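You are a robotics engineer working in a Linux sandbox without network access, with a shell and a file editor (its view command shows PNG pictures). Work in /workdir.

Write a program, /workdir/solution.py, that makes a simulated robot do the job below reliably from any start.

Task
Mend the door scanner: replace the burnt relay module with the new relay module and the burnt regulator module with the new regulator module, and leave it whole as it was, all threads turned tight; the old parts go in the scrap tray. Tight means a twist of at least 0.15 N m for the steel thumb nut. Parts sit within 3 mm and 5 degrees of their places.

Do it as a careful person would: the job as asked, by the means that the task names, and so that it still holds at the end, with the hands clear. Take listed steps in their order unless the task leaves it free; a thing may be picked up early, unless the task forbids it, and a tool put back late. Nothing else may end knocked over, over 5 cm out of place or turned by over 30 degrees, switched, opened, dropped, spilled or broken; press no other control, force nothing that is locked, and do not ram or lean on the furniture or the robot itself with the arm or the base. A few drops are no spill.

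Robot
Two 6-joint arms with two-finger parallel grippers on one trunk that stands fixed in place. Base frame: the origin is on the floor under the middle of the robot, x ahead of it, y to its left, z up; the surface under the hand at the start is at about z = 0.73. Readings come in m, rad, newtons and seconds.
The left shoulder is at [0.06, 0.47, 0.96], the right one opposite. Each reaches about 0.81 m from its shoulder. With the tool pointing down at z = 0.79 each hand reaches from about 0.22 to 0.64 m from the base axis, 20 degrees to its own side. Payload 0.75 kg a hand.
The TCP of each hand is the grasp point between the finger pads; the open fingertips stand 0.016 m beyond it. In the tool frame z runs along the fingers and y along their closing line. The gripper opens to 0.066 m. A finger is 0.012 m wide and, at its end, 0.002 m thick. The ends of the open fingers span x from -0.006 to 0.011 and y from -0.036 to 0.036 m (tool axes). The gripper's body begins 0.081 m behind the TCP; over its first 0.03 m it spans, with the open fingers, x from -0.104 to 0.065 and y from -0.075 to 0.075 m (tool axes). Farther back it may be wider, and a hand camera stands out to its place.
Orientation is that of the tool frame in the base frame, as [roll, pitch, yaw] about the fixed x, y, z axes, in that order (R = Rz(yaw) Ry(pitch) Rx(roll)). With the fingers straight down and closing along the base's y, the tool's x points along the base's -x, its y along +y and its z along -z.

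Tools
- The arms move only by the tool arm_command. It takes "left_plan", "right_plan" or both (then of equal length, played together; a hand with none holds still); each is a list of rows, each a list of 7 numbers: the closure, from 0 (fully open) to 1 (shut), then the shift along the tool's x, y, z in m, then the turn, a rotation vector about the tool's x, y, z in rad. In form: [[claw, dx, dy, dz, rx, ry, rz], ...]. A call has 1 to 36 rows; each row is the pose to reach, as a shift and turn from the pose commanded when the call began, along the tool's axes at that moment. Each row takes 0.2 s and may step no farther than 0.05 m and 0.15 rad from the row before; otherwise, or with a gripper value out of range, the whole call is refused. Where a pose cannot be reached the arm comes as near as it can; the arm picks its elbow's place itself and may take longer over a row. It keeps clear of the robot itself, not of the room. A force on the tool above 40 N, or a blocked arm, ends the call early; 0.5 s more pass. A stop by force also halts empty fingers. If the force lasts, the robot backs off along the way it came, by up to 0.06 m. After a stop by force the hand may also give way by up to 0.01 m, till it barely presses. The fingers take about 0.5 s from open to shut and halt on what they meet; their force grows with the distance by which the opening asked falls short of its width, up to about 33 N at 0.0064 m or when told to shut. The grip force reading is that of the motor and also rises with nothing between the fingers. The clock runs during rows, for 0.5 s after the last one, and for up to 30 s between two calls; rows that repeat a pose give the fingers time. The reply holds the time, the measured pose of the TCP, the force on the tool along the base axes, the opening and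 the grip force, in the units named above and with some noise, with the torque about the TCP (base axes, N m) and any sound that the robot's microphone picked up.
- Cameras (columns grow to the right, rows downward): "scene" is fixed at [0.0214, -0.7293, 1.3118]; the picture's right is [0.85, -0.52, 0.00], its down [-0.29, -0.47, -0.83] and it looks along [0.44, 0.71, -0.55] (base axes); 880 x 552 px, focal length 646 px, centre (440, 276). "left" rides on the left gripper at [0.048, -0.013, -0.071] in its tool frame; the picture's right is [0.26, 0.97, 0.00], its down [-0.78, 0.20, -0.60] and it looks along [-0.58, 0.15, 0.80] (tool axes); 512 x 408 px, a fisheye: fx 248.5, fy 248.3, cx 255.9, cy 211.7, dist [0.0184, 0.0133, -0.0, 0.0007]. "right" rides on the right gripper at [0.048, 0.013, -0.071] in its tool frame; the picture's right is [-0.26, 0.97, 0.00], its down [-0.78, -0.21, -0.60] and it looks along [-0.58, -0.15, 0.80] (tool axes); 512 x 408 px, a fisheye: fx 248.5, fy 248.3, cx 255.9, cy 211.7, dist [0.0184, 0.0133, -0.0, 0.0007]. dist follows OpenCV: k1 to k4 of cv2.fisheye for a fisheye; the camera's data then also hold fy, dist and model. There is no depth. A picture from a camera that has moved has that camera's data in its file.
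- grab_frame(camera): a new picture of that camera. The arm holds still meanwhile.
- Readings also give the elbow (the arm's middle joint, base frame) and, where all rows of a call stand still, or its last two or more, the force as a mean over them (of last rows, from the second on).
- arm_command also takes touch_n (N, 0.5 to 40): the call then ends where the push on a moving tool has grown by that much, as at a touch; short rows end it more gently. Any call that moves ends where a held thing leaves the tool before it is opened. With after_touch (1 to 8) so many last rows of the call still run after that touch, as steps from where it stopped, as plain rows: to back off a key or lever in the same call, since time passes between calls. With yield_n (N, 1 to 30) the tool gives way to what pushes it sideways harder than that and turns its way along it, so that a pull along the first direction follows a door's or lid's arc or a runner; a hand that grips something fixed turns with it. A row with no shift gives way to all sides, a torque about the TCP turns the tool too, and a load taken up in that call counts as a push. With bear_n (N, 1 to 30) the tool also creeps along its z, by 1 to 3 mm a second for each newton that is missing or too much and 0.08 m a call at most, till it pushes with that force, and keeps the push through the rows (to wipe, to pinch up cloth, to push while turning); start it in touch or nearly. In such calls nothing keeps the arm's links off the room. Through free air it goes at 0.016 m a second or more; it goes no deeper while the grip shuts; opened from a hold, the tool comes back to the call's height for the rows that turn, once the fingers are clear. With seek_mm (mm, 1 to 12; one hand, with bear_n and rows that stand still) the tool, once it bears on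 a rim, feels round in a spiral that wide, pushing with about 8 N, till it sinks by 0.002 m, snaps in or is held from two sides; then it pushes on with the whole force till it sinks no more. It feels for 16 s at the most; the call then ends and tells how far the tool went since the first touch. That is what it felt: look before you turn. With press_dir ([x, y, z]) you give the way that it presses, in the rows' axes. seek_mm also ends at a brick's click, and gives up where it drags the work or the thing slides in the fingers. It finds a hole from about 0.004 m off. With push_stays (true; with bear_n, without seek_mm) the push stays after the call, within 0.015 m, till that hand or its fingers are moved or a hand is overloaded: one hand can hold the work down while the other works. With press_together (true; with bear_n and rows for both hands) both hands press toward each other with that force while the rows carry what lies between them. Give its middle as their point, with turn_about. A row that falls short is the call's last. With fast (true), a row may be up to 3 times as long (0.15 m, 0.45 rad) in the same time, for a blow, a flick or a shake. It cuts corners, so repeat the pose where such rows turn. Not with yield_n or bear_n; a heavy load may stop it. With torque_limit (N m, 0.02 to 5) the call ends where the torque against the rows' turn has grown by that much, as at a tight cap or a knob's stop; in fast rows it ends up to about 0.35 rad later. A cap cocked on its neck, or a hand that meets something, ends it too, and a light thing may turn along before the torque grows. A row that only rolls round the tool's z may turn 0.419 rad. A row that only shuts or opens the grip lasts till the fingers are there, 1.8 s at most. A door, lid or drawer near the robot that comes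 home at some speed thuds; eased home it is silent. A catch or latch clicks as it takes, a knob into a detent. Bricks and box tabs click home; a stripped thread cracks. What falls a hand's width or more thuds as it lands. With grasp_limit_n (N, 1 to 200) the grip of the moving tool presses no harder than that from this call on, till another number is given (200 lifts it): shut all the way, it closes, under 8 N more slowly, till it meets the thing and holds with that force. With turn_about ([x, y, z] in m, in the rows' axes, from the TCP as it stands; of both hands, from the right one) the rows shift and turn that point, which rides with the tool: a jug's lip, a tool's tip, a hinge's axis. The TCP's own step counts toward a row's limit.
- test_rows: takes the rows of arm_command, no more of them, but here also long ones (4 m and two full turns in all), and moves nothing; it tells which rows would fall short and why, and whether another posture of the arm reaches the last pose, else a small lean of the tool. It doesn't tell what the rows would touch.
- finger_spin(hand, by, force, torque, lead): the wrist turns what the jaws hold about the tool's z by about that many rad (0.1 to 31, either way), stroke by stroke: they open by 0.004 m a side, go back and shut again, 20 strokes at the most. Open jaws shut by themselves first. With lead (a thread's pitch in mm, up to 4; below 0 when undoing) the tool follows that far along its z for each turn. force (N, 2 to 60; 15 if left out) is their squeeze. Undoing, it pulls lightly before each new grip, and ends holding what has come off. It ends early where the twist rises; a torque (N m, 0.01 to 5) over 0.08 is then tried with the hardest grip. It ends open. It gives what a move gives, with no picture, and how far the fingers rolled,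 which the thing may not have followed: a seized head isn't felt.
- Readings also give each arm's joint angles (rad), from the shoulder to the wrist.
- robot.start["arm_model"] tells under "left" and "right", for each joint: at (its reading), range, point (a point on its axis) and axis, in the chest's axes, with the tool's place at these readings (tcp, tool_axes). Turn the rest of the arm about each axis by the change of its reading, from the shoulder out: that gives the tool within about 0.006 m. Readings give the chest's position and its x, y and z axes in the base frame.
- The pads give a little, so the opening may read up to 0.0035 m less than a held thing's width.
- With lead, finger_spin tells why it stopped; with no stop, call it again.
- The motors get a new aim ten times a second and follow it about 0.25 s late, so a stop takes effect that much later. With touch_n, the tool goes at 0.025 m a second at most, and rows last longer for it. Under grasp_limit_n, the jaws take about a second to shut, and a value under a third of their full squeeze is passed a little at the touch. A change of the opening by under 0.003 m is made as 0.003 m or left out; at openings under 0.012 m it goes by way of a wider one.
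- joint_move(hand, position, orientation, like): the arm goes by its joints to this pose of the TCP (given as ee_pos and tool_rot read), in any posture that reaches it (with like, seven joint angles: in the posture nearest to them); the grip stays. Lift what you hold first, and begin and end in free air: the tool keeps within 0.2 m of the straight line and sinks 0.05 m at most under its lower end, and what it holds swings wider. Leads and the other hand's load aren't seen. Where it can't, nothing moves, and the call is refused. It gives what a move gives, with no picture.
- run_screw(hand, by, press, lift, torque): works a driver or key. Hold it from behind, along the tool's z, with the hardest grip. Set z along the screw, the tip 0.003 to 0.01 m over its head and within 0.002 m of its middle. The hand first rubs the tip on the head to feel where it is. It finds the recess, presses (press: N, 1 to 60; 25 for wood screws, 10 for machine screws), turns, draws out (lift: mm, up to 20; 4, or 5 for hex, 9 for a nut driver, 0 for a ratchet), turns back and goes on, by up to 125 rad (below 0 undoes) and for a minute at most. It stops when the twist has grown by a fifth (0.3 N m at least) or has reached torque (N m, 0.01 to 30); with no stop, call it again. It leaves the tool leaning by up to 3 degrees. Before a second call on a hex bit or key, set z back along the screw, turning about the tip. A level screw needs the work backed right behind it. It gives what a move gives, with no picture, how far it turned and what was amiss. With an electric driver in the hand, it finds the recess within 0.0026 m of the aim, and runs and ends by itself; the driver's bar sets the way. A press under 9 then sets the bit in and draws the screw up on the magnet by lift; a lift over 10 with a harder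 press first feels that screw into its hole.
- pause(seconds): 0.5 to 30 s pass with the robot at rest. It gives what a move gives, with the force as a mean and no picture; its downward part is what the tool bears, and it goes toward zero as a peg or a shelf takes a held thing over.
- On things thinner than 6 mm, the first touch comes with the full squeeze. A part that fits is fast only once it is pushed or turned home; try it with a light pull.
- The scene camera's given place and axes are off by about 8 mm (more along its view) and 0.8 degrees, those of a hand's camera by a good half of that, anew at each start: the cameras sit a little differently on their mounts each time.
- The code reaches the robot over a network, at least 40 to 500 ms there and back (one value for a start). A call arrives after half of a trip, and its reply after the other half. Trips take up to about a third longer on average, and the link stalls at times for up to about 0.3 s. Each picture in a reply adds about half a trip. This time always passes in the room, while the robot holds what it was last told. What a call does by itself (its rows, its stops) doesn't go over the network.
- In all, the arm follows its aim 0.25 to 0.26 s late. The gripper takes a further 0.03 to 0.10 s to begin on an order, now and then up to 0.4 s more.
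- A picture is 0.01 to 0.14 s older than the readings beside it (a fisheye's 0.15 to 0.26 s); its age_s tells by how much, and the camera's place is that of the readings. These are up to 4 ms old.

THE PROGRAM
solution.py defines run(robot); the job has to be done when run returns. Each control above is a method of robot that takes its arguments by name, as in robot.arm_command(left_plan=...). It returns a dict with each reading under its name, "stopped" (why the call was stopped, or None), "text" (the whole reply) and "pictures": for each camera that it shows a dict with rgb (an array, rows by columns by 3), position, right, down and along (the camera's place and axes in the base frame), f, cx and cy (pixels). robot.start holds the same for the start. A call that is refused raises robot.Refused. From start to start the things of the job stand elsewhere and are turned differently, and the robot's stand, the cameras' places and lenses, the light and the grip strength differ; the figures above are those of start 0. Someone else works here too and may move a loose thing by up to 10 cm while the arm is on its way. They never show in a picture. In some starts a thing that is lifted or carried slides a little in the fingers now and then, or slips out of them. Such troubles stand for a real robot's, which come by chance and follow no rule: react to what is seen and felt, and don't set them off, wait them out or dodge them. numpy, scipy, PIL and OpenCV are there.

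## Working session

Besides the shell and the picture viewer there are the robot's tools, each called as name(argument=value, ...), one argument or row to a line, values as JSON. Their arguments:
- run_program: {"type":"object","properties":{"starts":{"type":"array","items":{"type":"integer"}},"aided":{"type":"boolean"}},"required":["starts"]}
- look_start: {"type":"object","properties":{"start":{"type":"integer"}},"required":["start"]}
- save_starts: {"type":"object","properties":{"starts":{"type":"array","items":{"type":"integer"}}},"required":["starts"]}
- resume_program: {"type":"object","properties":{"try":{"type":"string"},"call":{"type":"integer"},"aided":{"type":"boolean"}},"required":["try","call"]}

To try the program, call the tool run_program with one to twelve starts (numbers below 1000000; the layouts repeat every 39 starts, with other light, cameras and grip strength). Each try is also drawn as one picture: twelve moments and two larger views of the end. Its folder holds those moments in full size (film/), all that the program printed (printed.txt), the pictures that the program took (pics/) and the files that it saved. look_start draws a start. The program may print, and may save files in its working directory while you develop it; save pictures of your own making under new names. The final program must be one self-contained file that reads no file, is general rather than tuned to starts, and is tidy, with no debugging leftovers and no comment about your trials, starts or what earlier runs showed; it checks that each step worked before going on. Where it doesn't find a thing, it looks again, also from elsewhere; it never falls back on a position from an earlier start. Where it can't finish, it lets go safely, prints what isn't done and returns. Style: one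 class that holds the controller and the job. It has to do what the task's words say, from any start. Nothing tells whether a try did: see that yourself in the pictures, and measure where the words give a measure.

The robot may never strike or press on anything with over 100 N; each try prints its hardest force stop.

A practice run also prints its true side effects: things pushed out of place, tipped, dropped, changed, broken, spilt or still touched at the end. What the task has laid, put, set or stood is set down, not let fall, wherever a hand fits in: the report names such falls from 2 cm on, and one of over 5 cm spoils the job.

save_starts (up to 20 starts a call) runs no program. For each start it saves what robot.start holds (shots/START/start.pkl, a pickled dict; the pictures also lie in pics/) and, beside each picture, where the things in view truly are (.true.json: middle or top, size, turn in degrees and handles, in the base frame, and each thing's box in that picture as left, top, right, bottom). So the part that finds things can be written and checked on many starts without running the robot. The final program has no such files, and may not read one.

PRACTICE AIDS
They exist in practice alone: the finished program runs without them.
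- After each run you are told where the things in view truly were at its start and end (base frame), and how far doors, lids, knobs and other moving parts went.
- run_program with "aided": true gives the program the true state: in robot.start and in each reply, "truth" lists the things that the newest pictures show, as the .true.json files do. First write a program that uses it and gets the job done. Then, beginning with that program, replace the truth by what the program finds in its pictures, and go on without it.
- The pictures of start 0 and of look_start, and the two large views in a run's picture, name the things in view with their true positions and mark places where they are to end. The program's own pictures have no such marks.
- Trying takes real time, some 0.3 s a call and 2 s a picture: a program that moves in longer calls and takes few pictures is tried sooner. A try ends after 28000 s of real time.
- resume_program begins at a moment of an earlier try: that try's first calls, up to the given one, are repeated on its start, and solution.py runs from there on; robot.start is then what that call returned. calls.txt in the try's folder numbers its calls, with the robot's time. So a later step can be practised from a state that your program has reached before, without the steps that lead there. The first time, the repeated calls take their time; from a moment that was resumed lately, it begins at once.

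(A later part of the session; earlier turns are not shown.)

run_program(
  starts=[154,155,156,157,158,159,160,161,162,163,164,165],
)

```text
start 154: the program ran to its end; ended at 1726 s after 972 calls; force stops 0; side effects: none; picture: runs/067_start154/film.png
truly, at the start (base frame, m): scanner cover middle [0.418, -0.015, 0.774], turned -90.0 degrees; new relay module middle [0.393, 0.115, 0.753], turned 166.0 degrees; new regulator module middle [0.297, 0.284, 0.753], turned 172.0 degrees; steel thumb nut middle [0.418, 0.051, 0.808], turned -90.0 degrees; steel thumb nut middle [0.418, -0.081, 0.808], turned -90.0 degrees; door scrap top [0.329, -0.315, 0.745], turned -90.0 degrees; scanner back plate middle [0.418, -0.015, 0.776], turned -90.0 degrees; grey project board middle [0.406, -0.015, 0.735], turned -90.0 degrees; scrap tray middle [0.329, -0.315, 0.755], turned -90.0 degrees; leaflet middle [0.683, -0.013, 0.863], turned -92.0 degrees
truly, at the end (base frame, m): scanner cover middle [0.416, -0.015, 0.774], turned -90.0 degrees; steel thumb nut middle [0.416, 0.05, 0.808], turned -109.0 degrees; steel thumb nut middle [0.415, -0.082, 0.808], turned -12.0 degrees; burnt relay module middle [0.328, -0.282, 0.757], turned -90.0 degrees; burnt regulator module middle [0.329, -0.347, 0.757], turned -90.0 degrees; door scrap top [0.329, -0.315, 0.745], turned -90.0 degrees; scrap tray middle [0.329, -0.315, 0.755], turned -90.0 degrees; scanner back plate middle [0.416, -0.016, 0.776], turned -90.0 degrees; grey project board middle [0.406, -0.015, 0.735], turned -90.0 degrees
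Trouble: the new regulator isn't where it was
The scanner is mended.

start 155: the program ran to its end; ended at 1493 s after 895 calls; force stops 0; side effects: none; picture: runs/067_start155/film.png
truly, at the start (base frame, m): scanner cover middle [0.419, -0.015, 0.774], turned -90.0 degrees; new relay module middle [0.35, 0.161, 0.753], turned -113.0 degrees; new regulator module middle [0.316, 0.314, 0.753], turned -92.0 degrees; steel thumb nut middle [0.418, 0.051, 0.808], turned -90.0 degrees; steel thumb nut middle [0.419, -0.081, 0.808], turned -90.0 degrees; door scrap top [0.329, -0.315, 0.745], turned -90.0 degrees; scrap tray middle [0.329, -0.315, 0.755], turned -90.0 degrees; scanner back plate middle [0.419, -0.015, 0.776], turned -90.0 degrees; grey project board middle [0.406, -0.015, 0.735], turned -90.0 degrees; leaflet middle [0.676, -0.015, 0.863], turned -90.0 degrees
truly, at the end (base frame, m): scanner cover middle [0.417, -0.014, 0.774], turned -89.0 degrees; steel thumb nut middle [0.415, 0.052, 0.808], turned -140.0 degrees; steel thumb nut middle [0.417, -0.08, 0.808], turned -32.0 degrees; burnt relay module middle [0.329, -0.279, 0.757], turned -90.0 degrees; burnt regulator module middle [0.329, -0.346, 0.757], turned -90.0 degrees; door scrap top [0.329, -0.315, 0.745], turned -90.0 degrees; scrap tray middle [0.329, -0.315, 0.755], turned -90.0 degrees; scanner back plate middle [0.416, -0.014, 0.776], turned -89.0 degrees; grey project board middle [0.406, -0.015, 0.735], turned -90.0 degrees
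The scanner is mended.

start 156: the program ran to its end; ended at 1474 s after 937 calls; force stops 0; side effects: none; picture: runs/067_start156/film.png
truly, at the start (base frame, m): scanner cover middle [0.418, -0.065, 0.774], turned -90.0 degrees; new relay module middle [0.446, 0.095, 0.753], turned -51.0 degrees; new regulator module middle [0.328, 0.154, 0.753], turned -42.0 degrees; steel thumb nut middle [0.419, 0.001, 0.808], turned -90.0 degrees; steel thumb nut middle [0.419, -0.131, 0.808], turned -90.0 degrees; door scrap top [0.329, -0.365, 0.745], turned -90.0 degrees; scrap tray middle [0.329, -0.365, 0.755], turned -90.0 degrees; scanner back plate middle [0.418, -0.065, 0.776], turned -90.0 degrees; grey project board middle [0.406, -0.065, 0.735], turned -90.0 degrees; leaflet middle [0.681, -0.052, 0.863], turned -92.0 degrees
truly, at the end (base frame, m): scanner cover middle [0.417, -0.062, 0.774], turned -91.0 degrees; steel thumb nut middle [0.418, 0.004, 0.808], turned -130.0 degrees; steel thumb nut middle [0.415, -0.128, 0.808], turned -51.0 degrees; burnt relay module middle [0.329, -0.332, 0.757], turned -90.0 degrees; burnt regulator module middle [0.329, -0.397, 0.757], turned -90.0 degrees; door scrap top [0.328, -0.365, 0.745], turned -90.0 degrees; scrap tray middle [0.328, -0.365, 0.755], turned -90.0 degrees; scanner back plate middle [0.416, -0.062, 0.776], turned -91.0 degrees; grey project board middle [0.406, -0.065, 0.735], turned -90.0 degrees; leaflet middle [0.681, -0.052, 0.863], turned -92.0 degrees
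Trouble: the left nut has slipped out of the fingers
The scanner is mended.

start 157: the program ran to its end; ended at 1668 s after 961 calls; force stops 0; side effects: none; picture: runs/067_start157/film.png
truly, at the start (base frame, m): scanner cover middle [0.469, -0.065, 0.774], turned -90.0 degrees; new relay module middle [0.325, 0.13, 0.753], turned 20.0 degrees; new regulator module middle [0.474, 0.167, 0.753], turned -123.0 degrees; steel thumb nut middle [0.468, 0.001, 0.808], turned -90.0 degrees; steel thumb nut middle [0.469, -0.131, 0.808], turned -90.0 degrees; door scrap top [0.379, -0.365, 0.745], turned -90.0 degrees; scrap tray middle [0.379, -0.365, 0.755], turned -90.0 degrees; scanner back plate middle [0.469, -0.065, 0.776], turned -90.0 degrees; grey project board middle [0.456, -0.065, 0.735], turned -90.0 degrees
truly, at the end (base frame, m): scanner cover middle [0.469, -0.062, 0.774], turned -89.0 degrees; steel thumb nut middle [0.467, 0.003, 0.808], turned 70.0 degrees; steel thumb nut middle [0.469, -0.129, 0.808], turned -32.0 degrees; burnt relay module middle [0.38, -0.332, 0.757], turned -90.0 degrees; burnt regulator module middle [0.379, -0.395, 0.757], turned -90.0 degrees; door scrap top [0.378, -0.365, 0.745], turned -90.0 degrees; scrap tray middle [0.378, -0.365, 0.755], turned -90.0 degrees; scanner back plate middle [0.468, -0.063, 0.776], turned -89.0 degrees; grey project board middle [0.456, -0.065, 0.735], turned -90.0 degrees
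Trouble: the coil board has slipped out of the fingers
The scanner is mended.

start 158: the program ran to its end; ended at 1869 s after 1089 calls; force stops 0; side effects: none; picture: runs/067_start158/film.png
truly, at the start (base frame, m): scanner cover middle [0.418, -0.115, 0.774], turned -90.0 degrees; new relay module middle [0.392, 0.037, 0.753], turned 49.0 degrees; new regulator module middle [0.341, 0.181, 0.753], turned 126.0 degrees; steel thumb nut middle [0.418, -0.049, 0.808], turned -90.0 degrees; steel thumb nut middle [0.418, -0.181, 0.808], turned -90.0 degrees; door scrap top [0.329, -0.415, 0.745], turned -90.0 degrees; scanner back plate middle [0.418, -0.115, 0.776], turned -90.0 degrees; grey project board middle [0.406, -0.115, 0.735], turned -90.0 degrees; scrap tray middle [0.329, -0.415, 0.755], turned -90.0 degrees; leaflet middle [0.682, -0.102, 0.863], turned -91.0 degrees
truly, at the end (base frame, m): scanner cover middle [0.417, -0.113, 0.774], turned -90.0 degrees; steel thumb nut middle [0.416, -0.047, 0.808], turned -139.0 degrees; steel thumb nut middle [0.417, -0.179, 0.808], turned -29.0 degrees; burnt relay module middle [0.329, -0.382, 0.757], turned -90.0 degrees; burnt regulator module middle [0.331, -0.448, 0.757], turned -90.0 degrees; door scrap top [0.329, -0.415, 0.745], turned -90.0 degrees; scrap tray middle [0.329, -0.415, 0.755], turned -90.0 degrees; scanner back plate middle [0.416, -0.113, 0.776], turned -90.0 degrees; grey project board middle [0.406, -0.115, 0.735], turned -90.0 degrees; blue plug middle [0.424, 0.642, 0.736], turned 90.0 degrees; leaflet middle [0.682, -0.102, 0.863], turned -91.0 degrees
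Trouble: the cover has slipped out of the fingers
Trouble: the cover has slipped out of the fingers
Trouble: the cover has slipped out of the fingers
The scanner is mended.

start 159: the program ran to its end; ended at 1349 s after 882 calls; force stops 0; side effects: none; picture: runs/067_start159/film.png
truly, at the start (base frame, m): scanner cover middle [0.418, -0.015, 0.774], turned -90.0 degrees; new relay module middle [0.419, 0.154, 0.753], turned 164.0 degrees; new regulator module middle [0.27, 0.307, 0.753], turned -100.0 degrees; steel thumb nut middle [0.418, 0.051, 0.808], turned -90.0 degrees; steel thumb nut middle [0.418, -0.081, 0.808], turned -90.0 degrees; door scrap top [0.329, -0.315, 0.745], turned -90.0 degrees; scrap tray middle [0.329, -0.315, 0.755], turned -90.0 degrees; scanner back plate middle [0.418, -0.015, 0.776], turned -90.0 degrees; grey project board middle [0.406, -0.015, 0.735], turned -90.0 degrees; leaflet middle [0.676, -0.015, 0.863], turned -90.0 degrees
truly, at the end (base frame, m): scanner cover middle [0.418, -0.016, 0.774], turned -90.0 degrees; steel thumb nut middle [0.417, 0.05, 0.808], turned -111.0 degrees; steel thumb nut middle [0.417, -0.082, 0.808], turned -35.0 degrees; burnt relay module middle [0.33, -0.281, 0.757], turned -90.0 degrees; burnt regulator module middle [0.331, -0.346, 0.757], turned -90.0 degrees; door scrap top [0.329, -0.315, 0.745], turned -90.0 degrees; scrap tray middle [0.329, -0.315, 0.755], turned -90.0 degrees; scanner back plate middle [0.417, -0.016, 0.776], turned -90.0 degrees; grey project board middle [0.406, -0.015, 0.735], turned -90.0 degrees
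The scanner is mended.

start 160: the program ran to its end; ended at 1685 s after 881 calls; force stops 0; side effects: none; picture: runs/067_start160/film.png
truly, at the start (base frame, m): scanner cover middle [0.518, 0.085, 0.774], turned -90.0 degrees; new relay module middle [0.358, 0.172, 0.753], turned -166.0 degrees; new regulator module middle [0.384, 0.42, 0.753], turned -19.0 degrees; steel thumb nut middle [0.518, 0.151, 0.808], turned -90.0 degrees; steel thumb nut middle [0.518, 0.019, 0.808], turned -90.0 degrees; door scrap top [0.429, -0.215, 0.745], turned -90.0 degrees; scrap tray middle [0.429, -0.215, 0.755], turned -90.0 degrees; scanner back plate middle [0.518, 0.085, 0.776], turned -90.0 degrees; grey project board middle [0.506, 0.085, 0.735], turned -90.0 degrees
truly, at the end (base frame, m): scanner cover middle [0.514, 0.084, 0.774], turned -90.0 degrees; steel thumb nut middle [0.514, 0.15, 0.808], turned -112.0 degrees; steel thumb nut middle [0.515, 0.018, 0.808], turned -48.0 degrees; burnt relay module middle [0.429, -0.183, 0.757], turned -91.0 degrees; burnt regulator module middle [0.429, -0.246, 0.757], turned -90.0 degrees; door scrap top [0.429, -0.215, 0.745], turned -90.0 degrees; scrap tray middle [0.429, -0.215, 0.755], turned -90.0 degrees; scanner back plate middle [0.514, 0.084, 0.776], turned -90.0 degrees; grey project board middle [0.506, 0.085, 0.735], turned -90.0 degrees
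Trouble: the right nut has slipped out of the fingers
The scanner is mended.

start 161: the program ran to its end; ended at 1378 s after 896 calls; force stops 0; side effects: none; picture: runs/067_start161/film.png
truly, at the start (base frame, m): scanner cover middle [0.418, 0.035, 0.774], turned -90.0 degrees; new relay module middle [0.348, 0.215, 0.753], turned -127.0 degrees; new regulator module middle [0.442, 0.264, 0.753], turned -52.0 degrees; steel thumb nut middle [0.419, 0.101, 0.808], turned -90.0 degrees; steel thumb nut middle [0.419, -0.031, 0.808], turned -90.0 degrees; door scrap top [0.329, -0.265, 0.745], turned -90.0 degrees; scrap tray middle [0.329, -0.265, 0.755], turned -90.0 degrees; scanner back plate middle [0.418, 0.035, 0.776], turned -90.0 degrees; grey project board middle [0.406, 0.035, 0.735], turned -90.0 degrees; leaflet middle [0.676, 0.035, 0.863], turned -90.0 degrees
truly, at the end (base frame, m): scanner cover middle [0.417, 0.035, 0.774], turned -89.0 degrees; steel thumb nut middle [0.415, 0.1, 0.808], turned -128.0 degrees; steel thumb nut middle [0.418, -0.032, 0.808], turned -21.0 degrees; burnt relay module middle [0.328, -0.231, 0.757], turned -90.0 degrees; burnt regulator module middle [0.33, -0.294, 0.757], turned -90.0 degrees; door scrap top [0.329, -0.265, 0.745], turned -90.0 degrees; scrap tray middle [0.329, -0.265, 0.755], turned -90.0 degrees; scanner back plate middle [0.417, 0.034, 0.776], turned -89.0 degrees; grey project board middle [0.406, 0.035, 0.735], turned -90.0 degrees
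Trouble: the new regulator isn't where it was
The scanner is mended.

start 162: the program ran to its end; ended at 1355 s after 888 calls; force stops 0; side effects: none; picture: runs/067_start162/film.png
truly, at the start (base frame, m): scanner cover middle [0.468, 0.035, 0.774], turned -90.0 degrees; new relay module middle [0.466, 0.191, 0.753], turned 155.0 degrees; new regulator module middle [0.31, 0.238, 0.753], turned -49.0 degrees; steel thumb nut middle [0.468, 0.101, 0.808], turned -90.0 degrees; steel thumb nut middle [0.468, -0.031, 0.808], turned -90.0 degrees; door scrap top [0.379, -0.265, 0.745], turned -90.0 degrees; scrap tray middle [0.379, -0.265, 0.755], turned -90.0 degrees; scanner back plate middle [0.468, 0.035, 0.776], turned -90.0 degrees; grey project board middle [0.456, 0.035, 0.735], turned -90.0 degrees; leaflet middle [0.734, -0.038, 0.863], turned -90.0 degrees
truly, at the end (base frame, m): scanner cover middle [0.466, 0.037, 0.774], turned -92.0 degrees; steel thumb nut middle [0.468, 0.103, 0.808], turned -106.0 degrees; steel thumb nut middle [0.463, -0.029, 0.808], turned -40.0 degrees; burnt relay module middle [0.38, -0.23, 0.757], turned -90.0 degrees; burnt regulator module middle [0.38, -0.297, 0.757], turned -90.0 degrees; door scrap top [0.379, -0.265, 0.745], turned -90.0 degrees; scrap tray middle [0.379, -0.265, 0.755], turned -90.0 degrees; scanner back plate middle [0.466, 0.037, 0.776], turned -92.0 degrees; grey project board middle [0.456, 0.035, 0.735], turned -90.0 degrees
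The scanner is mended.

start 163: the program ran to its end; ended at 1548 s after 965 calls; force stops 0; side effects: none; picture: runs/067_start163/film.png
truly, at the start (base frame, m): scanner cover middle [0.468, -0.115, 0.774], turned -90.0 degrees; new relay module middle [0.432, 0.072, 0.753], turned -132.0 degrees; new regulator module middle [0.384, 0.198, 0.753], turned 136.0 degrees; steel thumb nut middle [0.468, -0.049, 0.808], turned -90.0 degrees; steel thumb nut middle [0.468, -0.181, 0.808], turned -90.0 degrees; door scrap top [0.379, -0.415, 0.745], turned -90.0 degrees; scanner back plate middle [0.468, -0.115, 0.776], turned -90.0 degrees; grey project board middle [0.456, -0.115, 0.735], turned -90.0 degrees; scrap tray middle [0.379, -0.415, 0.755], turned -90.0 degrees; leaflet middle [0.736, -0.118, 0.863], turned -90.0 degrees
truly, at the end (base frame, m): scanner cover middle [0.471, -0.11, 0.774], turned -90.0 degrees; steel thumb nut middle [0.471, -0.044, 0.808], turned -109.0 degrees; steel thumb nut middle [0.47, -0.176, 0.808], turned -59.0 degrees; burnt relay module middle [0.377, -0.383, 0.757], turned -91.0 degrees; burnt regulator module middle [0.379, -0.447, 0.757], turned -90.0 degrees; door scrap top [0.379, -0.415, 0.745], turned -90.0 degrees; scrap tray middle [0.379, -0.415, 0.755], turned -90.0 degrees; grey project board middle [0.456, -0.115, 0.735], turned -90.0 degrees; scanner back plate middle [0.471, -0.11, 0.776], turned -90.0 degrees; blue plug middle [0.474, 0.642, 0.736], turned 90.0 degrees; leaflet middle [0.736, -0.118, 0.863], turned -90.0 degrees
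Trouble: the cover has slipped out of the fingers
Trouble: the coil board has slipped out of the fingers
Trouble: the cover has slipped out of the fingers
The scanner is mended.

start 164: the program ran to its end; ended at 1567 s after 877 calls; force stops 0; side effects: none; picture: runs/067_start164/film.png
truly, at the start (base frame, m): scanner cover middle [0.468, 0.035, 0.774], turned -90.0 degrees; new relay module middle [0.401, 0.176, 0.753], turned -148.0 degrees; new regulator module middle [0.363, 0.35, 0.753], turned 128.0 degrees; steel thumb nut middle [0.468, 0.101, 0.808], turned -90.0 degrees; steel thumb nut middle [0.468, -0.031, 0.808], turned -90.0 degrees; door scrap top [0.379, -0.265, 0.745], turned -90.0 degrees; scrap tray middle [0.379, -0.265, 0.755], turned -90.0 degrees; scanner back plate middle [0.468, 0.035, 0.776], turned -90.0 degrees; grey project board middle [0.456, 0.035, 0.735], turned -90.0 degrees
truly, at the end (base frame, m): scanner cover middle [0.467, 0.037, 0.774], turned -91.0 degrees; steel thumb nut middle [0.467, 0.103, 0.808], turned -122.0 degrees; steel thumb nut middle [0.465, -0.029, 0.808], turned -48.0 degrees; burnt relay module middle [0.379, -0.232, 0.757], turned -90.0 degrees; burnt regulator module middle [0.379, -0.295, 0.757], turned -91.0 degrees; door scrap top [0.379, -0.265, 0.745], turned -90.0 degrees; scrap tray middle [0.379, -0.265, 0.755], turned -90.0 degrees; scanner back plate middle [0.466, 0.037, 0.776], turned -91.0 degrees; grey project board middle [0.456, 0.035, 0.735], turned -90.0 degrees
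The scanner is mended.

start 165: the program ran to its end; ended at 1478 s after 858 calls; force stops 0; side effects: none; picture: runs/067_start165/film.png
truly, at the start (base frame, m): scanner cover middle [0.468, 0.035, 0.774], turned -90.0 degrees; new relay module middle [0.361, 0.226, 0.753], turned -101.0 degrees; new regulator module middle [0.328, 0.349, 0.753], turned -108.0 degrees; steel thumb nut middle [0.468, 0.101, 0.808], turned -90.0 degrees; steel thumb nut middle [0.468, -0.031, 0.808], turned -90.0 degrees; door scrap top [0.379, -0.265, 0.745], turned -90.0 degrees; scrap tray middle [0.379, -0.265, 0.755], turned -90.0 degrees; scanner back plate middle [0.468, 0.035, 0.776], turned -90.0 degrees; grey project board middle [0.456, 0.035, 0.735], turned -90.0 degrees
truly, at the end (base frame, m): scanner cover middle [0.463, 0.038, 0.774], turned -91.0 degrees; steel thumb nut middle [0.463, 0.105, 0.808], turned -91.0 degrees; steel thumb nut middle [0.462, -0.027, 0.808], turned -46.0 degrees; burnt relay module middle [0.38, -0.229, 0.757], turned -90.0 degrees; burnt regulator module middle [0.38, -0.295, 0.757], turned -90.0 degrees; door scrap top [0.379, -0.265, 0.745], turned -90.0 degrees; scrap tray middle [0.379, -0.265, 0.755], turned -90.0 degrees; scanner back plate middle [0.463, 0.039, 0.776], turned -91.0 degrees; grey project board middle [0.456, 0.035, 0.735], turned -90.0 degrees
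The scanner is mended.
```

```bash
cd /workdir && cp solution.py backup/solution_067.py && ls runs/067_start154 && ls runs/067_start154/film && ls runs/067_start154/pics | wc -l && sed -n 1,30p tools/twists.py && df -h /workdir | tail -1
```

```text
calls.txt
film
film.png
pics
printed.txt
solution.py
00_0s.png
01_40s.png
02_112s.png
03_202s.png
04_283s.png
05_391s.png
06_609s.png
07_834s.png
08_1087s.png
09_1271s.png
10_1484s.png
11_1726s.png
384
import sys,pickle,glob,re,numpy as np
for pat in sys.argv[1:]:
  for d in sorted(glob.glob(f'/workdir/runs/{pat}*')):
    L=pickle.load(open(d+'/log.pkl','rb')); seq=[]; prev=None
    sees=[(int(m[1]),float(m[2])) for l in open(d+'/trace.txt') if (m:=re.match(r'#(\d+)\s+see \w scanner: ok.*\|(-?[\d.]+),t',l))]
    for n in sorted(L):
        name,k,r=L[n]
        h='left' if 'left_plan' in k else 'right'
        if name=='arm_command' and abs(k[h+'_plan'][-1][6]-0.025)<1e-6 and len(k)==1:
            if not seq: n0=n; q0=L[n-1][2][h+'_joint angles'][6]
            seq.append((r[h+'_wrist_torque'][2],r[h+'_joint angles'][6]-q0,r[h+'_width'],r[h+'_wrist_force'][2])); hh=h
        elif seq:
            s=np.array(seq); a=[y for m,y in sees if m<n0][-1]; b=([y for m,y in sees if m>n]+[np.nan])[0]
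            print(d[-11:],n0,hh[0],f"w{s[0,2]*1e3:.1f} dw{(s[-1,2]-s[0,2])*1e3:.1f} Fz{s[:,3].mean():.0f} turned {b-a:.1f} |",' '.join(f"{x*100:.0f}" for x in s[:,0])); seq=[]
/dev/vda        252G   16G   66G  20% /
```

View /workdir/runs/067_start158/film.png

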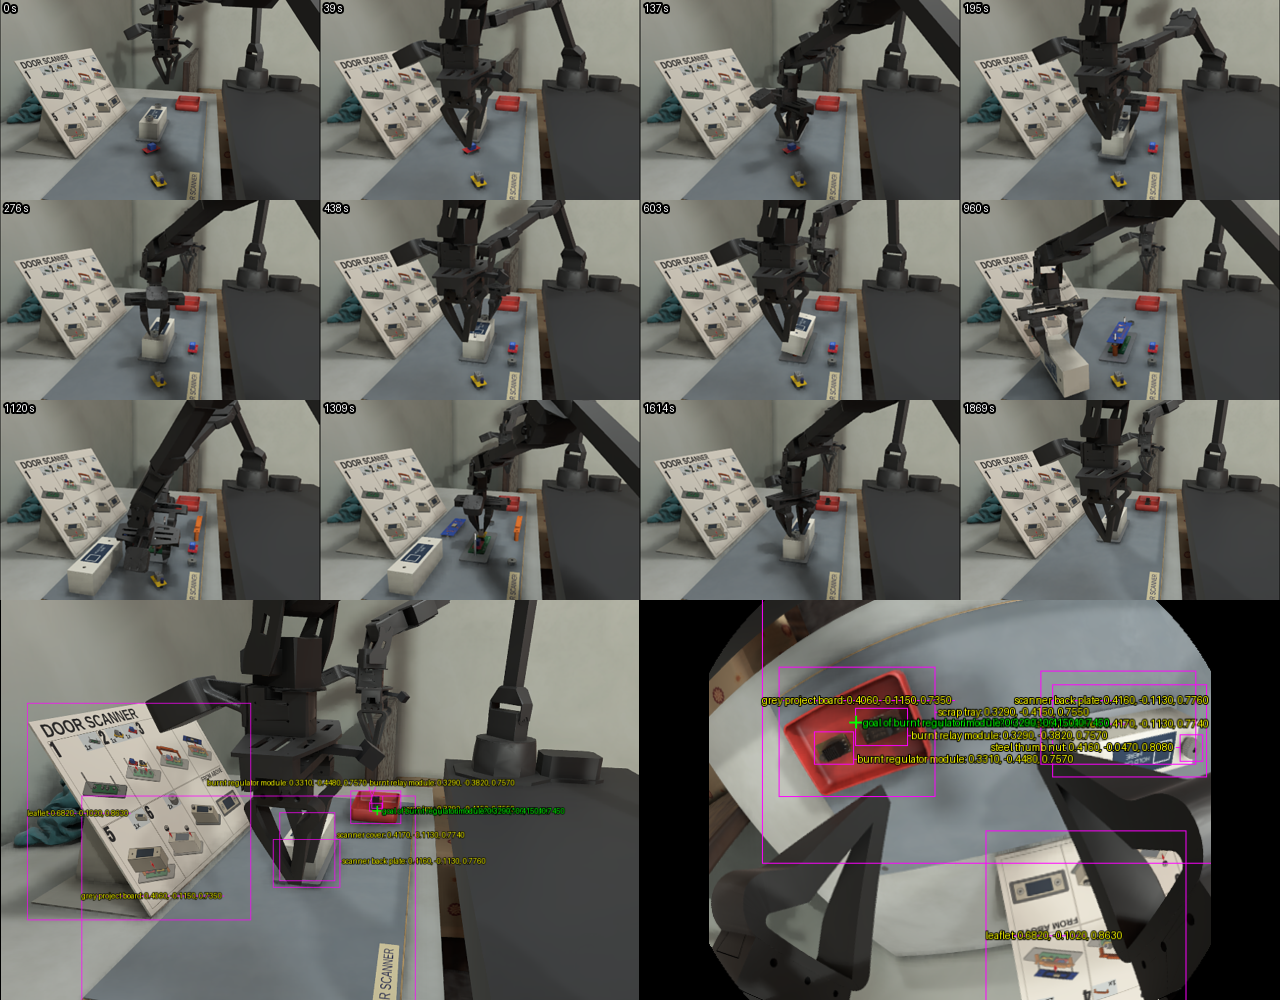

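```bash
cd /workdir && sed -n 420,900p solution.py
```

```text
    clear = (sample(view.clear, pixels) > 0) & (sample(known, pixels) < level + 0.005)
    if not clear.any():
        return []
    blur = 0.3 * view.lens["f"] * cell / (view.pose[2, 3] - height)
    tones = sample(cv2.GaussianBlur(view.tones, (0, 0), blur), pixels)
    lines = grain(tones) * clear[..., None]
    tones = (tones - np.median(tones[clear], axis=0)) * clear[..., None]
    yaws, scores = np.arange(24) * np.pi / 12, []
    for yaw in yaws:
        _, colour, face = cast(eye, directions @ turn(yaw * UP), bodies)
        support = cv2.dilate((face >= 0).reshape(33, 33).astype(np.float32), np.ones((7, 7)))
        support /= support.sum()
        pattern = cv2.GaussianBlur(tone(colour).reshape(33, 33, 3), (0, 0), 0.6)
        drawing = grain(pattern)
        pattern -= np.tensordot(support, pattern)
        own = np.tensordot(support, pattern ** 2).sum()
        seen = cv2.filter2D((tones ** 2).sum(2), -1, support) - (cv2.filter2D(tones, -1, support) ** 2).sum(2)
        scores.append(correlate(tones, support[..., None] * pattern) / np.sqrt(own * (seen + 0.2 * own))
                      + correlate(lines, drawing) / np.linalg.norm(drawing, axis=2).sum())
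    best, found = np.max(scores, 0) * clear, []
    while len(found) < count and best.max() > 0.3:
        spot = np.unravel_index(best.argmax(), best.shape)
        yaw = yaws[np.argmax([score[spot] for score in scores])]
        found.append((best[spot], standing(grid[spot], yaw, BOARD_TOP + level)))
        best[np.linalg.norm(grid - grid[spot], axis=2) < 8 * cell] = 0
    return found
# The arms

JOINTS = [0, 1, 3, 4, 5, 6]
TIPS = frame((0.0033, 0, 0.0163))
WRIST = np.array([-0.0033, 0, -0.2163])
OPEN = 0.066
MOUNTS = {"left": frame((0.0447, -0.0128, -0.0871), turn((-0.544, -0.4188, 1.2642))),
          "right": frame((0.0447, 0.0128, -0.0871), turn((-0.4485, -0.5824, 1.7594)))}
FINGER_EDGES = MM * np.array([[(2.7, 0.1, 0.1), (-2.9, 0, -0.1)], [(-6, 0.3, -3.2), (-24.5, 5.4, -55.2)],
                              [(13.1, 18, -39.4), (5.5, 2.8, -2.6)]])
FINGER_HULLS = [
    MM * np.array([(5.7, 0, 0.7), (5.7, 2, 0.7), (-5.3, 0, 0.7), (-28, 6, -66), (-28, 30, -66), (16, 23, -51),
                   (16, 4, -51)]),
    MM * np.array([(x, y, z) for x, z in ((15, -40), (22, -49), (21, -62), (7, -94), (-27, -94), (-27, -66))
                   for y in (3, 30)])]
# The fronts of the gripper's rail, of the box that stands out on one side and of the camera on the other
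BODY_FACES = [MM * np.array(list(product(xs, (-y, y), [z])))
              for xs, y, z in (((-32, 32), 75, -95), ((-105, -32), 25, -105), ((25, 62), 35, -69))]
# An arm's errors: its stand (6), its joints' zeros (6), their sag (4) and its camera's mount (6)
ERROR_SPREAD = np.array([0.01] * 3 + [0.004, 0.004, 0.05] + [0.02] * 3 + [0.04] * 3 + [0.02] * 4
                        + [0.004, 0.003, 0.005] + [0.005] * 3)
WOBBLE = np.array([0.0004] * 3 + [0.003] * 3)
# By joint: N m for each rad of lag, the lag that friction causes, how much that varies, and the range kept in hand
STIFFNESS = np.array([80, 330, 230, 50, 100, 10])
SLACK = np.array([0.002, 0.014, 0.006, 0.002, 0.004, 0.004])
JERK = np.array([0.001, 0.002, 0.004, 0.002, 0.003, 0.003])
RESERVE = np.array([0.05, 0.05, 0.05, 0.05, 0.05, 0.15])


def forward(arm, angles):
    """The hand's pose at these joint angles, and its Jacobian."""
    motion, axes, points = np.eye(4), [], []
    for axis, point, axes_turned in zip(arm.axes, arm.points, turn(arm.axes * (angles - arm.rest)[:, None])):
        axes.append(motion[:3, :3] @ axis)
        points.append(apply(motion, point))
        motion = motion @ frame(point - axes_turned @ point, axes_turned)
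    pose = motion @ arm.tips
    return pose, np.c_[np.cross(axes, pose[:3, 3] - points), axes].T


def stretch(arm, pose):
    """The way from the shoulder to the wrist."""
    return apply(pose, WRIST) - arm.points[1]


def solve(arm, goal, angles):
    """Joint angles near the given ones that bring the hand nearest to a goal."""
    way = stretch(arm, goal)
    goal = moved(goal, unit(way) * min(0, 0.597 - np.linalg.norm(way)))
    for _ in range(40):
        pose, slope = forward(arm, angles)
        step = np.linalg.solve(slope.T @ slope + 1e-5 * np.eye(6), slope.T @ difference(goal, pose))
        angles = angles + step * min(1, 0.4 / (np.abs(step).max() + 1e-12))
        angles[2] = max(angles[2], 0.22)
        if np.abs(step).max() < 1e-5:
            break
    return angles


def true_pose(arm, angles, errors):
    """Where the hand truly is at these joint readings, given the arm's errors."""
    pose, slope = forward(arm, angles)
    lever = slope[2] + np.cross(slope[3:].T, -0.116 * pose[:3, 2])[:, 2]
    sag = np.r_[0, errors[12:16] * lever[1:5], 0]
    return nudge(errors[:6], np.array([0.45, 0, 0.78])) @ forward(arm, angles + errors[6:12] + sag)[0]


def mount(hand, errors):
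    return moved(MOUNTS[hand.name], errors[16:19], errors[19:22])


def camera_at(view, errors):
    return true_pose(view.hand.arm, view.angles, errors) @ mount(view.hand, errors)


def camera_pose(picture):
    axes = np.array([picture["right"], picture["down"], picture["along"]]).T
    return frame(picture["position"], Rotation.from_matrix(axes).as_matrix())


def finger_edges(view, pose, width):
    """The fingers' outline, as a function of their motion."""
    points, tangents = [], []
    for side in (1, -1):
        for (first, last), count in zip(FINGER_EDGES * [1, side, 1] + [0, side * width / 2, 0], (5, 22, 18)):
            points.append(np.linspace(first, last, count))
            tangents.append(np.tile(side * unit(first - last), (count, 1)))
    points, tangents = np.vstack(points), np.vstack(tangents)
    along = pixels_of(view, apply(pose, points + MM * tangents)) - pixels_of(view, apply(pose, points))
    change = np.tile(tone([130, 135, 140]) - tone([45, 45, 45]), (len(points), 1))
    return lambda motion: SimpleNamespace(points=apply(motion @ pose, points), normals=unit(along[:, ::-1] * [1, -1]),
                                          change=change, weights=np.ones(len(points)))


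@cache
def hand_points(*widths):
    """Points all over the hand, with its fingers at each of these widths."""
    finger = np.vstack([struts(FINGER_HULLS[0], 13), struts(FINGER_HULLS[1], 5)])
    return np.vstack([(finger + [0, width / 2, 0]) * [1, side, 1] for width, side in product(widths, (1, -1))]
                     + [struts(face, 12) for face in BODY_FACES])


def crowding(pose, widths, bodies):
    """How far a hand must back off from a pose to be clear of bodies, with its fingers at each of these widths."""
    return max(0, overlap(apply(pose, hand_points(*widths)), -pose[:3, 2], bodies, 0.0013))


def strain(arm, poses):
    """How badly these poses suit an arm: without end if they are too far, too near or bend the wrist too much."""
    wrists = poses[..., :3, :3] @ WRIST + poses[..., :3, 3]
    ways = wrists - arm.points[1]
    reach, room = np.linalg.norm(ways, axis=-1), np.linalg.norm([ways[..., :2], wrists[..., :2]], axis=-1).min(0)
    forearm = np.arcsin(ways[..., 2] / reach) - np.arccos(np.minimum(reach / 0.606, 1))
    bend = ((poses[..., :3, 2] * unit(ways * [1, 1, 0])).sum(-1) + 1j * poses[..., 2, 2]) * np.exp(-1j * forearm)
    cost = 10 * np.maximum(reach - 0.565, 0) + 0.02 * (poses[..., :3, 0] * unit(ways)).sum(-1)
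    possible = (reach < 0.582) & (room > 0.22) & (bend.imag < 0.05) & (np.abs(bend.real - 0.23) < 0.73)
    return np.where(possible, cost, np.inf)


def grasps_of(pinches, lean):
    """Cost, width and pose of each way to put the fingers on these pinches, leaning by up to so much."""
    leans = 0.08 * np.arange(-round(lean / 0.08), round(lean / 0.08) + 1)
    turns = [frame(axes=turn(flip * UP) @ turn((0, by, 0))) for flip, by in product((0, np.pi), leans)]
    return [(0.3 * (each is not pinches[0]), each.width, each.pose @ turned @ each.depth)
            for each, turned in product(pinches, turns)]


@cache
def landings(name):
    """Costs and poses in which a part can be let go, upright first: the more tilted and the taller, the worse."""
    solids = PARTS[name]["solids"]
    tilts = product(np.arange(0.08, 2.5, 0.08), np.arange(8) * np.pi / 4)
    poses = np.array([np.eye(4)] + [lying(solids, turn(yaw * UP) @ (tilt, 0, 0)) for tilt, yaw in tilts])
    heights = np.array([bounds([(solids, pose)])[1][2] for pose in poses])
    return 3 * np.arccos(poses[:, 2, 2]) + 40 * np.maximum(heights - heights[0], 0), poses


def landing(name, width, grasp):
    """Cost and pose of the best way for a part in this grasp to come down on the board before the hand does."""
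    costs, poses = landings(name)
    heights = (poses @ grasp)[:, 2]
    clear = (heights[:, :3] @ hand_points(width + 0.02).T).min(1) + heights[:, 3] > -0.0005
    costs = np.where(clear & (heights[:, 2] < -np.cos(STEEPEST)), costs, np.inf)
    return costs.min(), poses[costs.argmin()]


# The parts, in mm. pinches: the pairs of faces by which the fingers can take a part, the usual one first; seat: its
# place on the back plate; mouth: how far over its seat it first meets its studs or sockets; keyed: its ends differ.

def part(solids, pinches=(), seat=(0, 0, 0), mouth=0, weight=0, keyed=False):
    return dict(solids=np.array(solids, float), pinches=pinches, seat=frame(MM * np.array(seat)), mouth=MM * mouth,
                weight=weight, keyed=keyed)


def pinch(middle, width, twist, depth=5):
    return SimpleNamespace(pose=frame(MM * np.array(middle), turn(twist) @ DOWN), width=MM * width,
                           depth=frame(MM * depth * UP))


ACROSS, ALONG, EDGEWAYS = (0, 0, np.pi / 2), (0, 0, 0), (np.pi / 2, 0, 0)


def module(solids, top, across, along, y):
    pinches = [top, pinch((0, 0, 8.8), along, ALONG), pinch((0, 0, 8.8), across, ACROSS)]
    return part(solids, pinches, (0, y, 10), 7.8, keyed=True)


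def relay(board, cube, weight, *stains):
    return module([block(0, 0, 26, 48, 8, 9.6, board, weight), block(2, 0, 15.6, 20, 9.6, 23.8, cube, weight), *stains,
                   block(0, 18.5, 8.1, 5.6, 0, 8, BLACK, weight), block(0, -18.5, 13.2, 5.6, 0, 8, BLACK, weight)],
                  pinch((2, 0, 18), 15.6, ACROSS), 26, 48, 28)


def regulator(board, sink, can, weight):
    return module([block(0, 0, 24, 42, 8, 9.6, board, weight), block(2, 3, 15, 18, 9.6, 24, sink, -0.3 * weight),
                   disc(3.1, -13, 7.5, 9.6, 20.5, can, 0.5 * weight), block(0, 15.5, 15.7, 5.6, 0, 8, BLACK, weight),
                   block(0, -15.5, 5.6, 5.6, 0, 8, BLACK, weight)], pinch((2, 3, 18), 15, ACROSS), 24, 42, -29)


def holes(colour, *levels):
    return [disc(0, y, 6.5, z, z + 0.1, colour, 2) for z in levels for y in (-66, 66)]


def thumb_nut(y):
    return part([disc(0, 0, 23.3, 4.3, 14, STEEL, -0.5), disc(0, 0, 12, 0, 4.3, STEEL, -0.3)]
                + [disc(0, 0, 6.45, z, z + 0.1, (60, 60, 60), 2) for z in (14, -0.1)],
                [pinch((0, 0, 9), 23.3, yaw * UP) for yaw in np.arange(4) * np.pi / 4], (0, y, 60), 11)


BLACK, CHARRED, STEEL, RED, ORANGE = (25, 25, 25), (60, 58, 58), (150, 150, 155), (190, 45, 45), (220, 110, 30)
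SOCKETS = ((46.5, 12.3), (9.5, 17), (-13.5, 19.9), (-44.5, 9.5))
PARTS = {
    "scanner": part([block(0, 0, 76, 196, 0, 6, (160, 170, 190)), block(0, 0, 46, 114, 6, 9.6, (20, 100, 60))]
                    + [disc(0, y, 5.2, 6, 71, STEEL, -0.3) for y in (-66, 66)]
                    + [block(0, y, across, 9, 9.6, 17.5, (45, 45, 48)) for y, across in SOCKETS],
                    [pinch((0, 0, 43), 58, ACROSS)], weight=6.4),
    "burnt relay": relay((100, 75, 72), CHARRED, 0.3, block(1, 0, 22, 32, 9.6, 9.7, CHARRED, 0)),
    "burnt regulator": regulator((85, 75, 55), (35, 35, 35), CHARRED, 0.3),
    "new relay": relay((170, 30, 35), (45, 75, 190), 1),
    "new regulator": regulator((200, 165, 40), STEEL, (70, 70, 130), 1),
    "clamp": part([block(0, 0, 18, 148, 29, 33, ORANGE), block(0, 0, 15, 90, 33, 39, ORANGE, 0.5)]
                  + [disc(0, y, 12, 0, 29, ORANGE, 0.5) for y in (-66, 66)] + holes((60, 25, 9), 33, -0.1),
                  [pinch((0, 0, 33), 18, ACROSS)] + [pinch((0, y, 9), 12, ALONG) for y in (-66, 66)], (0, 0, 6), 65),
    "coil board": part([block(0, 0, 44, 152, 7, 9, (35, 60, 160)), block(0, 0, 14, 24, 9, 14.2, (175, 175, 160))]
                       + [disc(0, y, 12, 0, 7, (190, 190, 190), 0.5) for y in (-66, 66)] + holes((40, 40, 40), 9, -0.1),
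                       [pinch((0, 0, 13.5), 14, ACROSS), pinch((0, 0, 13.5), 24, ALONG), pinch((0, 0, 8), 44, ACROSS)]
                       + [pinch((0, y, 2), 12, ALONG) for y in (-66, 66)], (0, 0, 39), 32),
    "cover": part([block(0, 0, 58, 170, 0, 54, (215, 215, 205)), block(0, 0, 44, 90, 54, 54.1, (35, 60, 100)),
                   block(0, 0, 46, 158, -0.1, 0, (140, 138, 125), 0)] + holes((40, 40, 40), 54),
                  [pinch((0, 0, 27), 58, ACROSS, -12), pinch((0, 0, 27), 54, EDGEWAYS, -19)], (0, 0, 6), 13.7),
    "left nut": thumb_nut(66),
    "right nut": thumb_nut(-66),
    "scrap tray": part([block(0, 0, 94, 144, 0, 4, RED, 0.3)] + [block(x, 0, 3, 150, 0, 28, RED) for x in (-48.5, 48.5)]
                       + [block(0, y, 100, 3, 0, 28, RED) for y in (-73.5, 73.5)]),
}
# The board round the scanner's place with the table under it, and the leaflet that leans behind it
SURROUNDINGS = [(np.array([block(-12, 0, 325, 800, -11, 0), block(0, 0, 2000, 2000, -200, -11)]), np.eye(4)),
                (np.array([block(0, 0, 20, 600, 0, 330)]), frame((0.165, 0, -0.011), turn((0, 0.61, 0))))]
STACK = ("cover", "coil board", "clamp")
NUT_GRASP = frame((0, 0, 4 * MM), DOWN)
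PITCH = 1 * MM
THREAD = 6 * MM
TIGHT = 0.15


def turns_on(nut):
    return (nut.seat[2, 3] + THREAD - nut.local[2, 3]) / PITCH


# The work

# Where things are looked for; where parts may be laid, as seen from the scanner; how far ahead both arms work well
AREA = np.array([[0.15, -0.55], [0.66, 0.55]])
BOARD = np.array([[-0.165, -0.39], [0.135, 0.39]])
WORK_X = 0.375
# How a thing may be off, in shift and turn: on the board (for each m of shift), in the fingers and after a fall
FLAT = np.array([1, 1, 0, 0, 0, 12.0])
IN_HAND = np.array([0.002, 0.0004, 0.0015, 0.012, 0.04, 0.012])
ANYHOW = np.array([0.01, 0.01, 0.01, 0.15, 0.15, 0.15])
# How well a picture has to match: a thing where it is expected, a lost thing, and the scanner or tray from above
SURE, LIKELY, PLAIN = 0.35, 0.45, 0.55
# How much worse a burnt module matches in the shade of the tray
DIM = 0.15
# How a fallen part may lie, the likeliest ways first, and how high over the board
RESTS = [(0, 0, 0), (0, 1.65, 0), (0, np.pi, 0), (0, 0.8, 0), (0, 2.4, 0), (0.5, 0, 0), (1.3, 0, 0), (2.4, 0, 0)]
LEVELS = [0, 0.03, 0.06]
# The most that the wrist rolls, and that the hand leans at the scanner and in setting a fallen part down
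ROLL, LEAN, STEEPEST = 2.8, 0.48, 1.15
# The room kept over things on the way, the width under which the fingers are empty, and their squeeze in N
MARGIN = 0.012
EMPTY = 0.006
FIRM, LIGHT = 200, 14


class Mender:
    """The controller and the job. A step that goes wrong raises RuntimeError and is tried again with free hands."""

    def __init__(self, robot):
        self.robot = robot
        self.doubt = np.zeros((0, 0))
        self.hands = [self.new_hand(name) for name in ("left", "right")]
        self.things = {name: self.new_thing(name) for name in PARTS}
        self.scanner, self.tray = self.things["scanner"], self.things["scrap tray"]
        for thing in self.things.values():
            if thing.mouth and not thing.name.startswith("new"):
                thing.parent, thing.lost = self.scanner, False
        self.board = self.work_place = None
        self.fixtures, self.traces, self.sounds, self.setbacks = [], [], "", 0
        self.random = np.random.default_rng(0)
        self.read(robot.start)
        for hand in self.hands:
            hand.command = hand.reading
            hand.skew = (camera_pose(robot.start["pictures"][hand.name]) - hand.reading @ MOUNTS[hand.name])[:3, 3]

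    # What is known: the errors of both arms and the pose of each thing on what carries it

    def new_state(self, spread):
        self.doubt = block_diag(self.doubt, np.diag(spread ** 2))
        return slice(len(self.doubt) - len(spread), len(self.doubt))

    def new_hand(self, name):
        start = self.robot.start
        model, chest = start["arm_model"][name], frame(start["chest position"], np.array(start["chest axes"]).T)
        tool = frame(model["tcp"], Rotation.from_matrix(np.array(model["tool_axes"]).T).as_matrix())
        points = apply(chest, np.array(model["point"])[JOINTS])
        side = np.sign(points[0, 1])
        signs = np.array([-side, 1, 1, -side, 1, -side])
        axes = signs[:, None] * unit(np.array(model["axis"])[JOINTS] @ chest[:3, :3].T)
        arm = SimpleNamespace(rest=signs * np.array(model["at"])[JOINTS], points=points, axes=axes, signs=signs,
                              tips=chest @ tool @ TIPS, limits=np.array(model["range"])[JOINTS].T)
        return SimpleNamespace(name=name, arm=arm, side=side, parent=None, opening=OPEN, resting=False, refuge=None,
                               errors=np.zeros(22), at=self.new_state(ERROR_SPREAD), lag=np.c_[np.zeros(6), SLACK],
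                               lag_doubt=np.array([np.diag([1, 0.1]) * (slack + 0.003) ** 2 for slack in SLACK]))

    def new_thing(self, name):
        return SimpleNamespace(name=name, local=PARTS[name]["seat"], parent=None, home=None, lost=True,
                               at=self.new_state(np.zeros(6)), **PARTS[name])

    def pose(self, item):
        if item is None:
            return np.eye(4)
        if hasattr(item, "arm"):
            return true_pose(item.arm, item.angles, item.errors)
        return self.pose(item.parent) @ item.local

    def rides(self, thing, carrier):
        return thing is carrier or (thing is not None and self.rides(thing.parent, carrier))

    def bodies(self, carrier, pose=None):
        """The bodies of all that rides on a carrier, where it is or if it had this pose."""
        motion = np.eye(4) if pose is None else pose @ inverse(self.pose(carrier))
        return [(each.solids, motion @ self.pose(each)) for each in self.things.values() if self.rides(each, carrier)]

    def others(self, carrier):
        return [(each.solids, self.pose(each)) for each in self.things.values()
                if not (each.lost or getattr(each.parent, "lost", False) or self.rides(each, carrier))]

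    def box(self, thing):
        return bounds(self.bodies(thing))

    def held(self, hand):
        return next((thing for thing in self.things.values() if thing.parent is hand), None)

    def load(self, hand):
        return getattr(self.held(hand), "weight", 0)

    def loose(self):
        return [thing for thing in self.things.values() if thing.mouth and thing.parent is None and not thing.lost]

    def scrapped(self, thing, pose):
        """Whether a thing is a burnt module and in this pose would lie in the tray."""
        corners = bounds([(thing.solids, inverse(self.pose(self.tray)) @ pose)])
        return thing.name.startswith("burnt") and np.all(np.abs(corners) < (0.053, 0.078, 0.055))

    def loosen(self, thing, spread, pivot=None):
        """Allow for a thing having shifted and turned by so much along and about its carrier's axes."""
        root = np.diag(spread) if pivot is None else carried(thing.local[:3, 3] - pivot) @ np.diag(spread)
        self.doubt[thing.at, thing.at] += root @ root.T

    def attach(self, thing, parent, local, spread=np.zeros(6), pivot=None):
        thing.parent, thing.local = parent, local
        self.doubt[thing.at], self.doubt[:, thing.at] = 0, 0
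        self.loosen(thing, spread, pivot)

    def lose(self, thing):
        self.attach(thing, None, self.pose(thing))
        self.traces.append(middle_of(self.bodies(thing)))
        thing.lost = True

    def beliefs(self):
        return self.doubt.copy(), [(each, vars(each).copy()) for each in [*self.hands, *self.things.values()]]

    def believe(self, doubt, items):
        self.doubt = doubt.copy()
        for each, state in items:
            vars(each).update(state)

    def sway(self, item, pivot, pose_at=None):
        """How an item is nudged about a pivot by each of the filter's states."""
        if item is None:
            return np.zeros((6, len(self.doubt)))
        slope = self.sway(item.parent, pivot)
        if hasattr(item, "arm"):
            pose_at = pose_at or (lambda errors: true_pose(item.arm, item.angles, errors))
            pose = pose_at(item.errors)
            own = np.array([difference(pose_at(item.errors + step), pose) for step in 1e-5 * np.eye(22)]).T / 1e-5
        else:
            pose, own = self.pose(item), np.kron(np.eye(2), self.pose(item.parent)[:3, :3])
        slope[:, item.at] += carried(pivot - pose[:3, 3]) @ own
        return slope

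    def read(self, reply):
        self.sounds += reply.get("heard", "")
        for hand in self.hands:
            place, angles, joints, hand.width, hand.torque = (reply[f"{hand.name}_{key}"] for key in (
                "ee_pos", "tool_rot", "joint angles", "width", "wrist_torque"))
            reading = frame(place, Rotation.from_euler("xyz", angles).as_matrix()) @ TIPS
            hand.here = dict(hand=hand.name, position=place, orientation=angles, like=joints)
            self.note(hand, reading, hand.arm.signs * np.array(joints)[JOINTS])
        return reply

    @staticmethod
    def note(hand, reading, angles):
        """Take the joint angles that agree best with both the joints' and the tool's readings."""
        pose, slope = forward(hand.arm, angles)
        weighted = slope.T * [100, 100, 100, 2, 2, 2]
        hand.angles = angles + np.linalg.solve(weighted @ slope + 0.3 * np.eye(6), weighted @ difference(reading, pose))
        hand.reading = reading

    # Seeing

    def view_of(self, hand, picture):
        self.note(hand, moved(camera_pose(picture), -hand.skew) @ inverse(MOUNTS[hand.name]), hand.angles)
        rgb = picture["rgb"].astype(np.float32)
        clear = np.pad(np.ones((len(rgb) - 8, rgb.shape[1] - 8), np.uint8), 4)
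        rows, columns = np.indices(clear.shape)
        clear[np.hypot(columns - picture["cx"], rows - picture["cy"]) > 1.09 * picture["f"]] = 0
        for side, hull in product((1, -1), FINGER_HULLS):
            corners = apply(inverse(mount(hand, hand.errors)), (hull + [0, hand.width / 2, 0]) * [1, side, 1])
            dense = np.linspace(corners[:, None], corners[None], 6).reshape(-1, 3)
            shape = cv2.convexHull(project(picture, dense).round().astype(np.int32))
            cv2.fillConvexPoly(clear, shape, 0)
            cv2.polylines(clear, [shape], True, 0, 5)
        view = SimpleNamespace(hand=hand, angles=hand.angles, rgb=rgb, tones=tone(rgb), lens=picture, clear=clear)
        view.pose = camera_at(view, hand.errors)
        return view

    def look(self, hand):
        return self.view_of(hand, self.robot.grab_frame(camera=hand.name)["pictures"][hand.name])

    def learn(self, view, item, model, least, guess=None):
        """Fit the edges of what rides on an item to the view and correct all that this tells of.

        Returns the share of the edges found; if that is too small, nothing is corrected and 0 is returned.
        """
        hand, pivot = view.hand, self.pose(item)[:3, 3]
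        slope = self.sway(item, pivot) - self.sway(hand, pivot, lambda errors: camera_at(view, errors))
        lever = pivot - true_pose(hand.arm, view.angles, hand.errors)[:3, 3]
        wobble = carried(lever) * WOBBLE * (0.2 if self.rides(item, hand) else 1)
        spread = slope @ self.doubt @ slope.T + wobble @ wobble.T
        view.pose = camera_at(view, hand.errors)
        motion, share, left = fit(view, model, pivot, np.linalg.cholesky(spread), guess)
        if (share or 0) < least:
            return 0
        gain = self.doubt @ slope.T @ np.linalg.inv(spread)
        step = gain @ np.r_[apply(motion, pivot) - pivot, turn_of(motion)]
        self.doubt = self.doubt - gain @ (spread - left) @ gain.T
        for each in self.hands:
            each.errors = each.errors + step[each.at]
        for each in self.things.values():
            each.local = moved(each.local, *np.split(step[each.at], 2))
        view.pose = camera_at(view, hand.errors)
        return share

    def see_fingers(self, view):
        self.learn(view, view.hand, finger_edges(view, self.pose(view.hand), view.hand.width), 0.6)

    def see(self, view, thing, least=SURE, guess=None):
        """How well the view shows a thing about where it should be."""
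        return self.learn(view, thing, edges_of(view, self.bodies(thing), self.others(thing)), least, guess)

    def match(self, view, thing, pose, spread):
        """How well the view shows a thing near a pose, by its edges and its colours, and the pose in which it does."""
        bodies, others = self.bodies(thing, pose), self.others(thing)
        motion, share, _ = fit(view, edges_of(view, bodies, others), middle_of(bodies), np.diag(spread))
        if share is None:
            return 0, pose
        return (share + resemblance(view, self.bodies(thing, motion @ pose), others)) / 2, motion @ pose

    def misfit(self, thing, pose):
        """How far a part in this pose would be from resting on something: without end if it were in another."""
        own, others = self.bodies(thing, pose), self.others(thing)
        points = skeleton(own)
        if overlap(np.r_[points.mean(0)[:2], points[:, 2].max() - 0.003][None], UP, others) > 0:
            return np.inf
```

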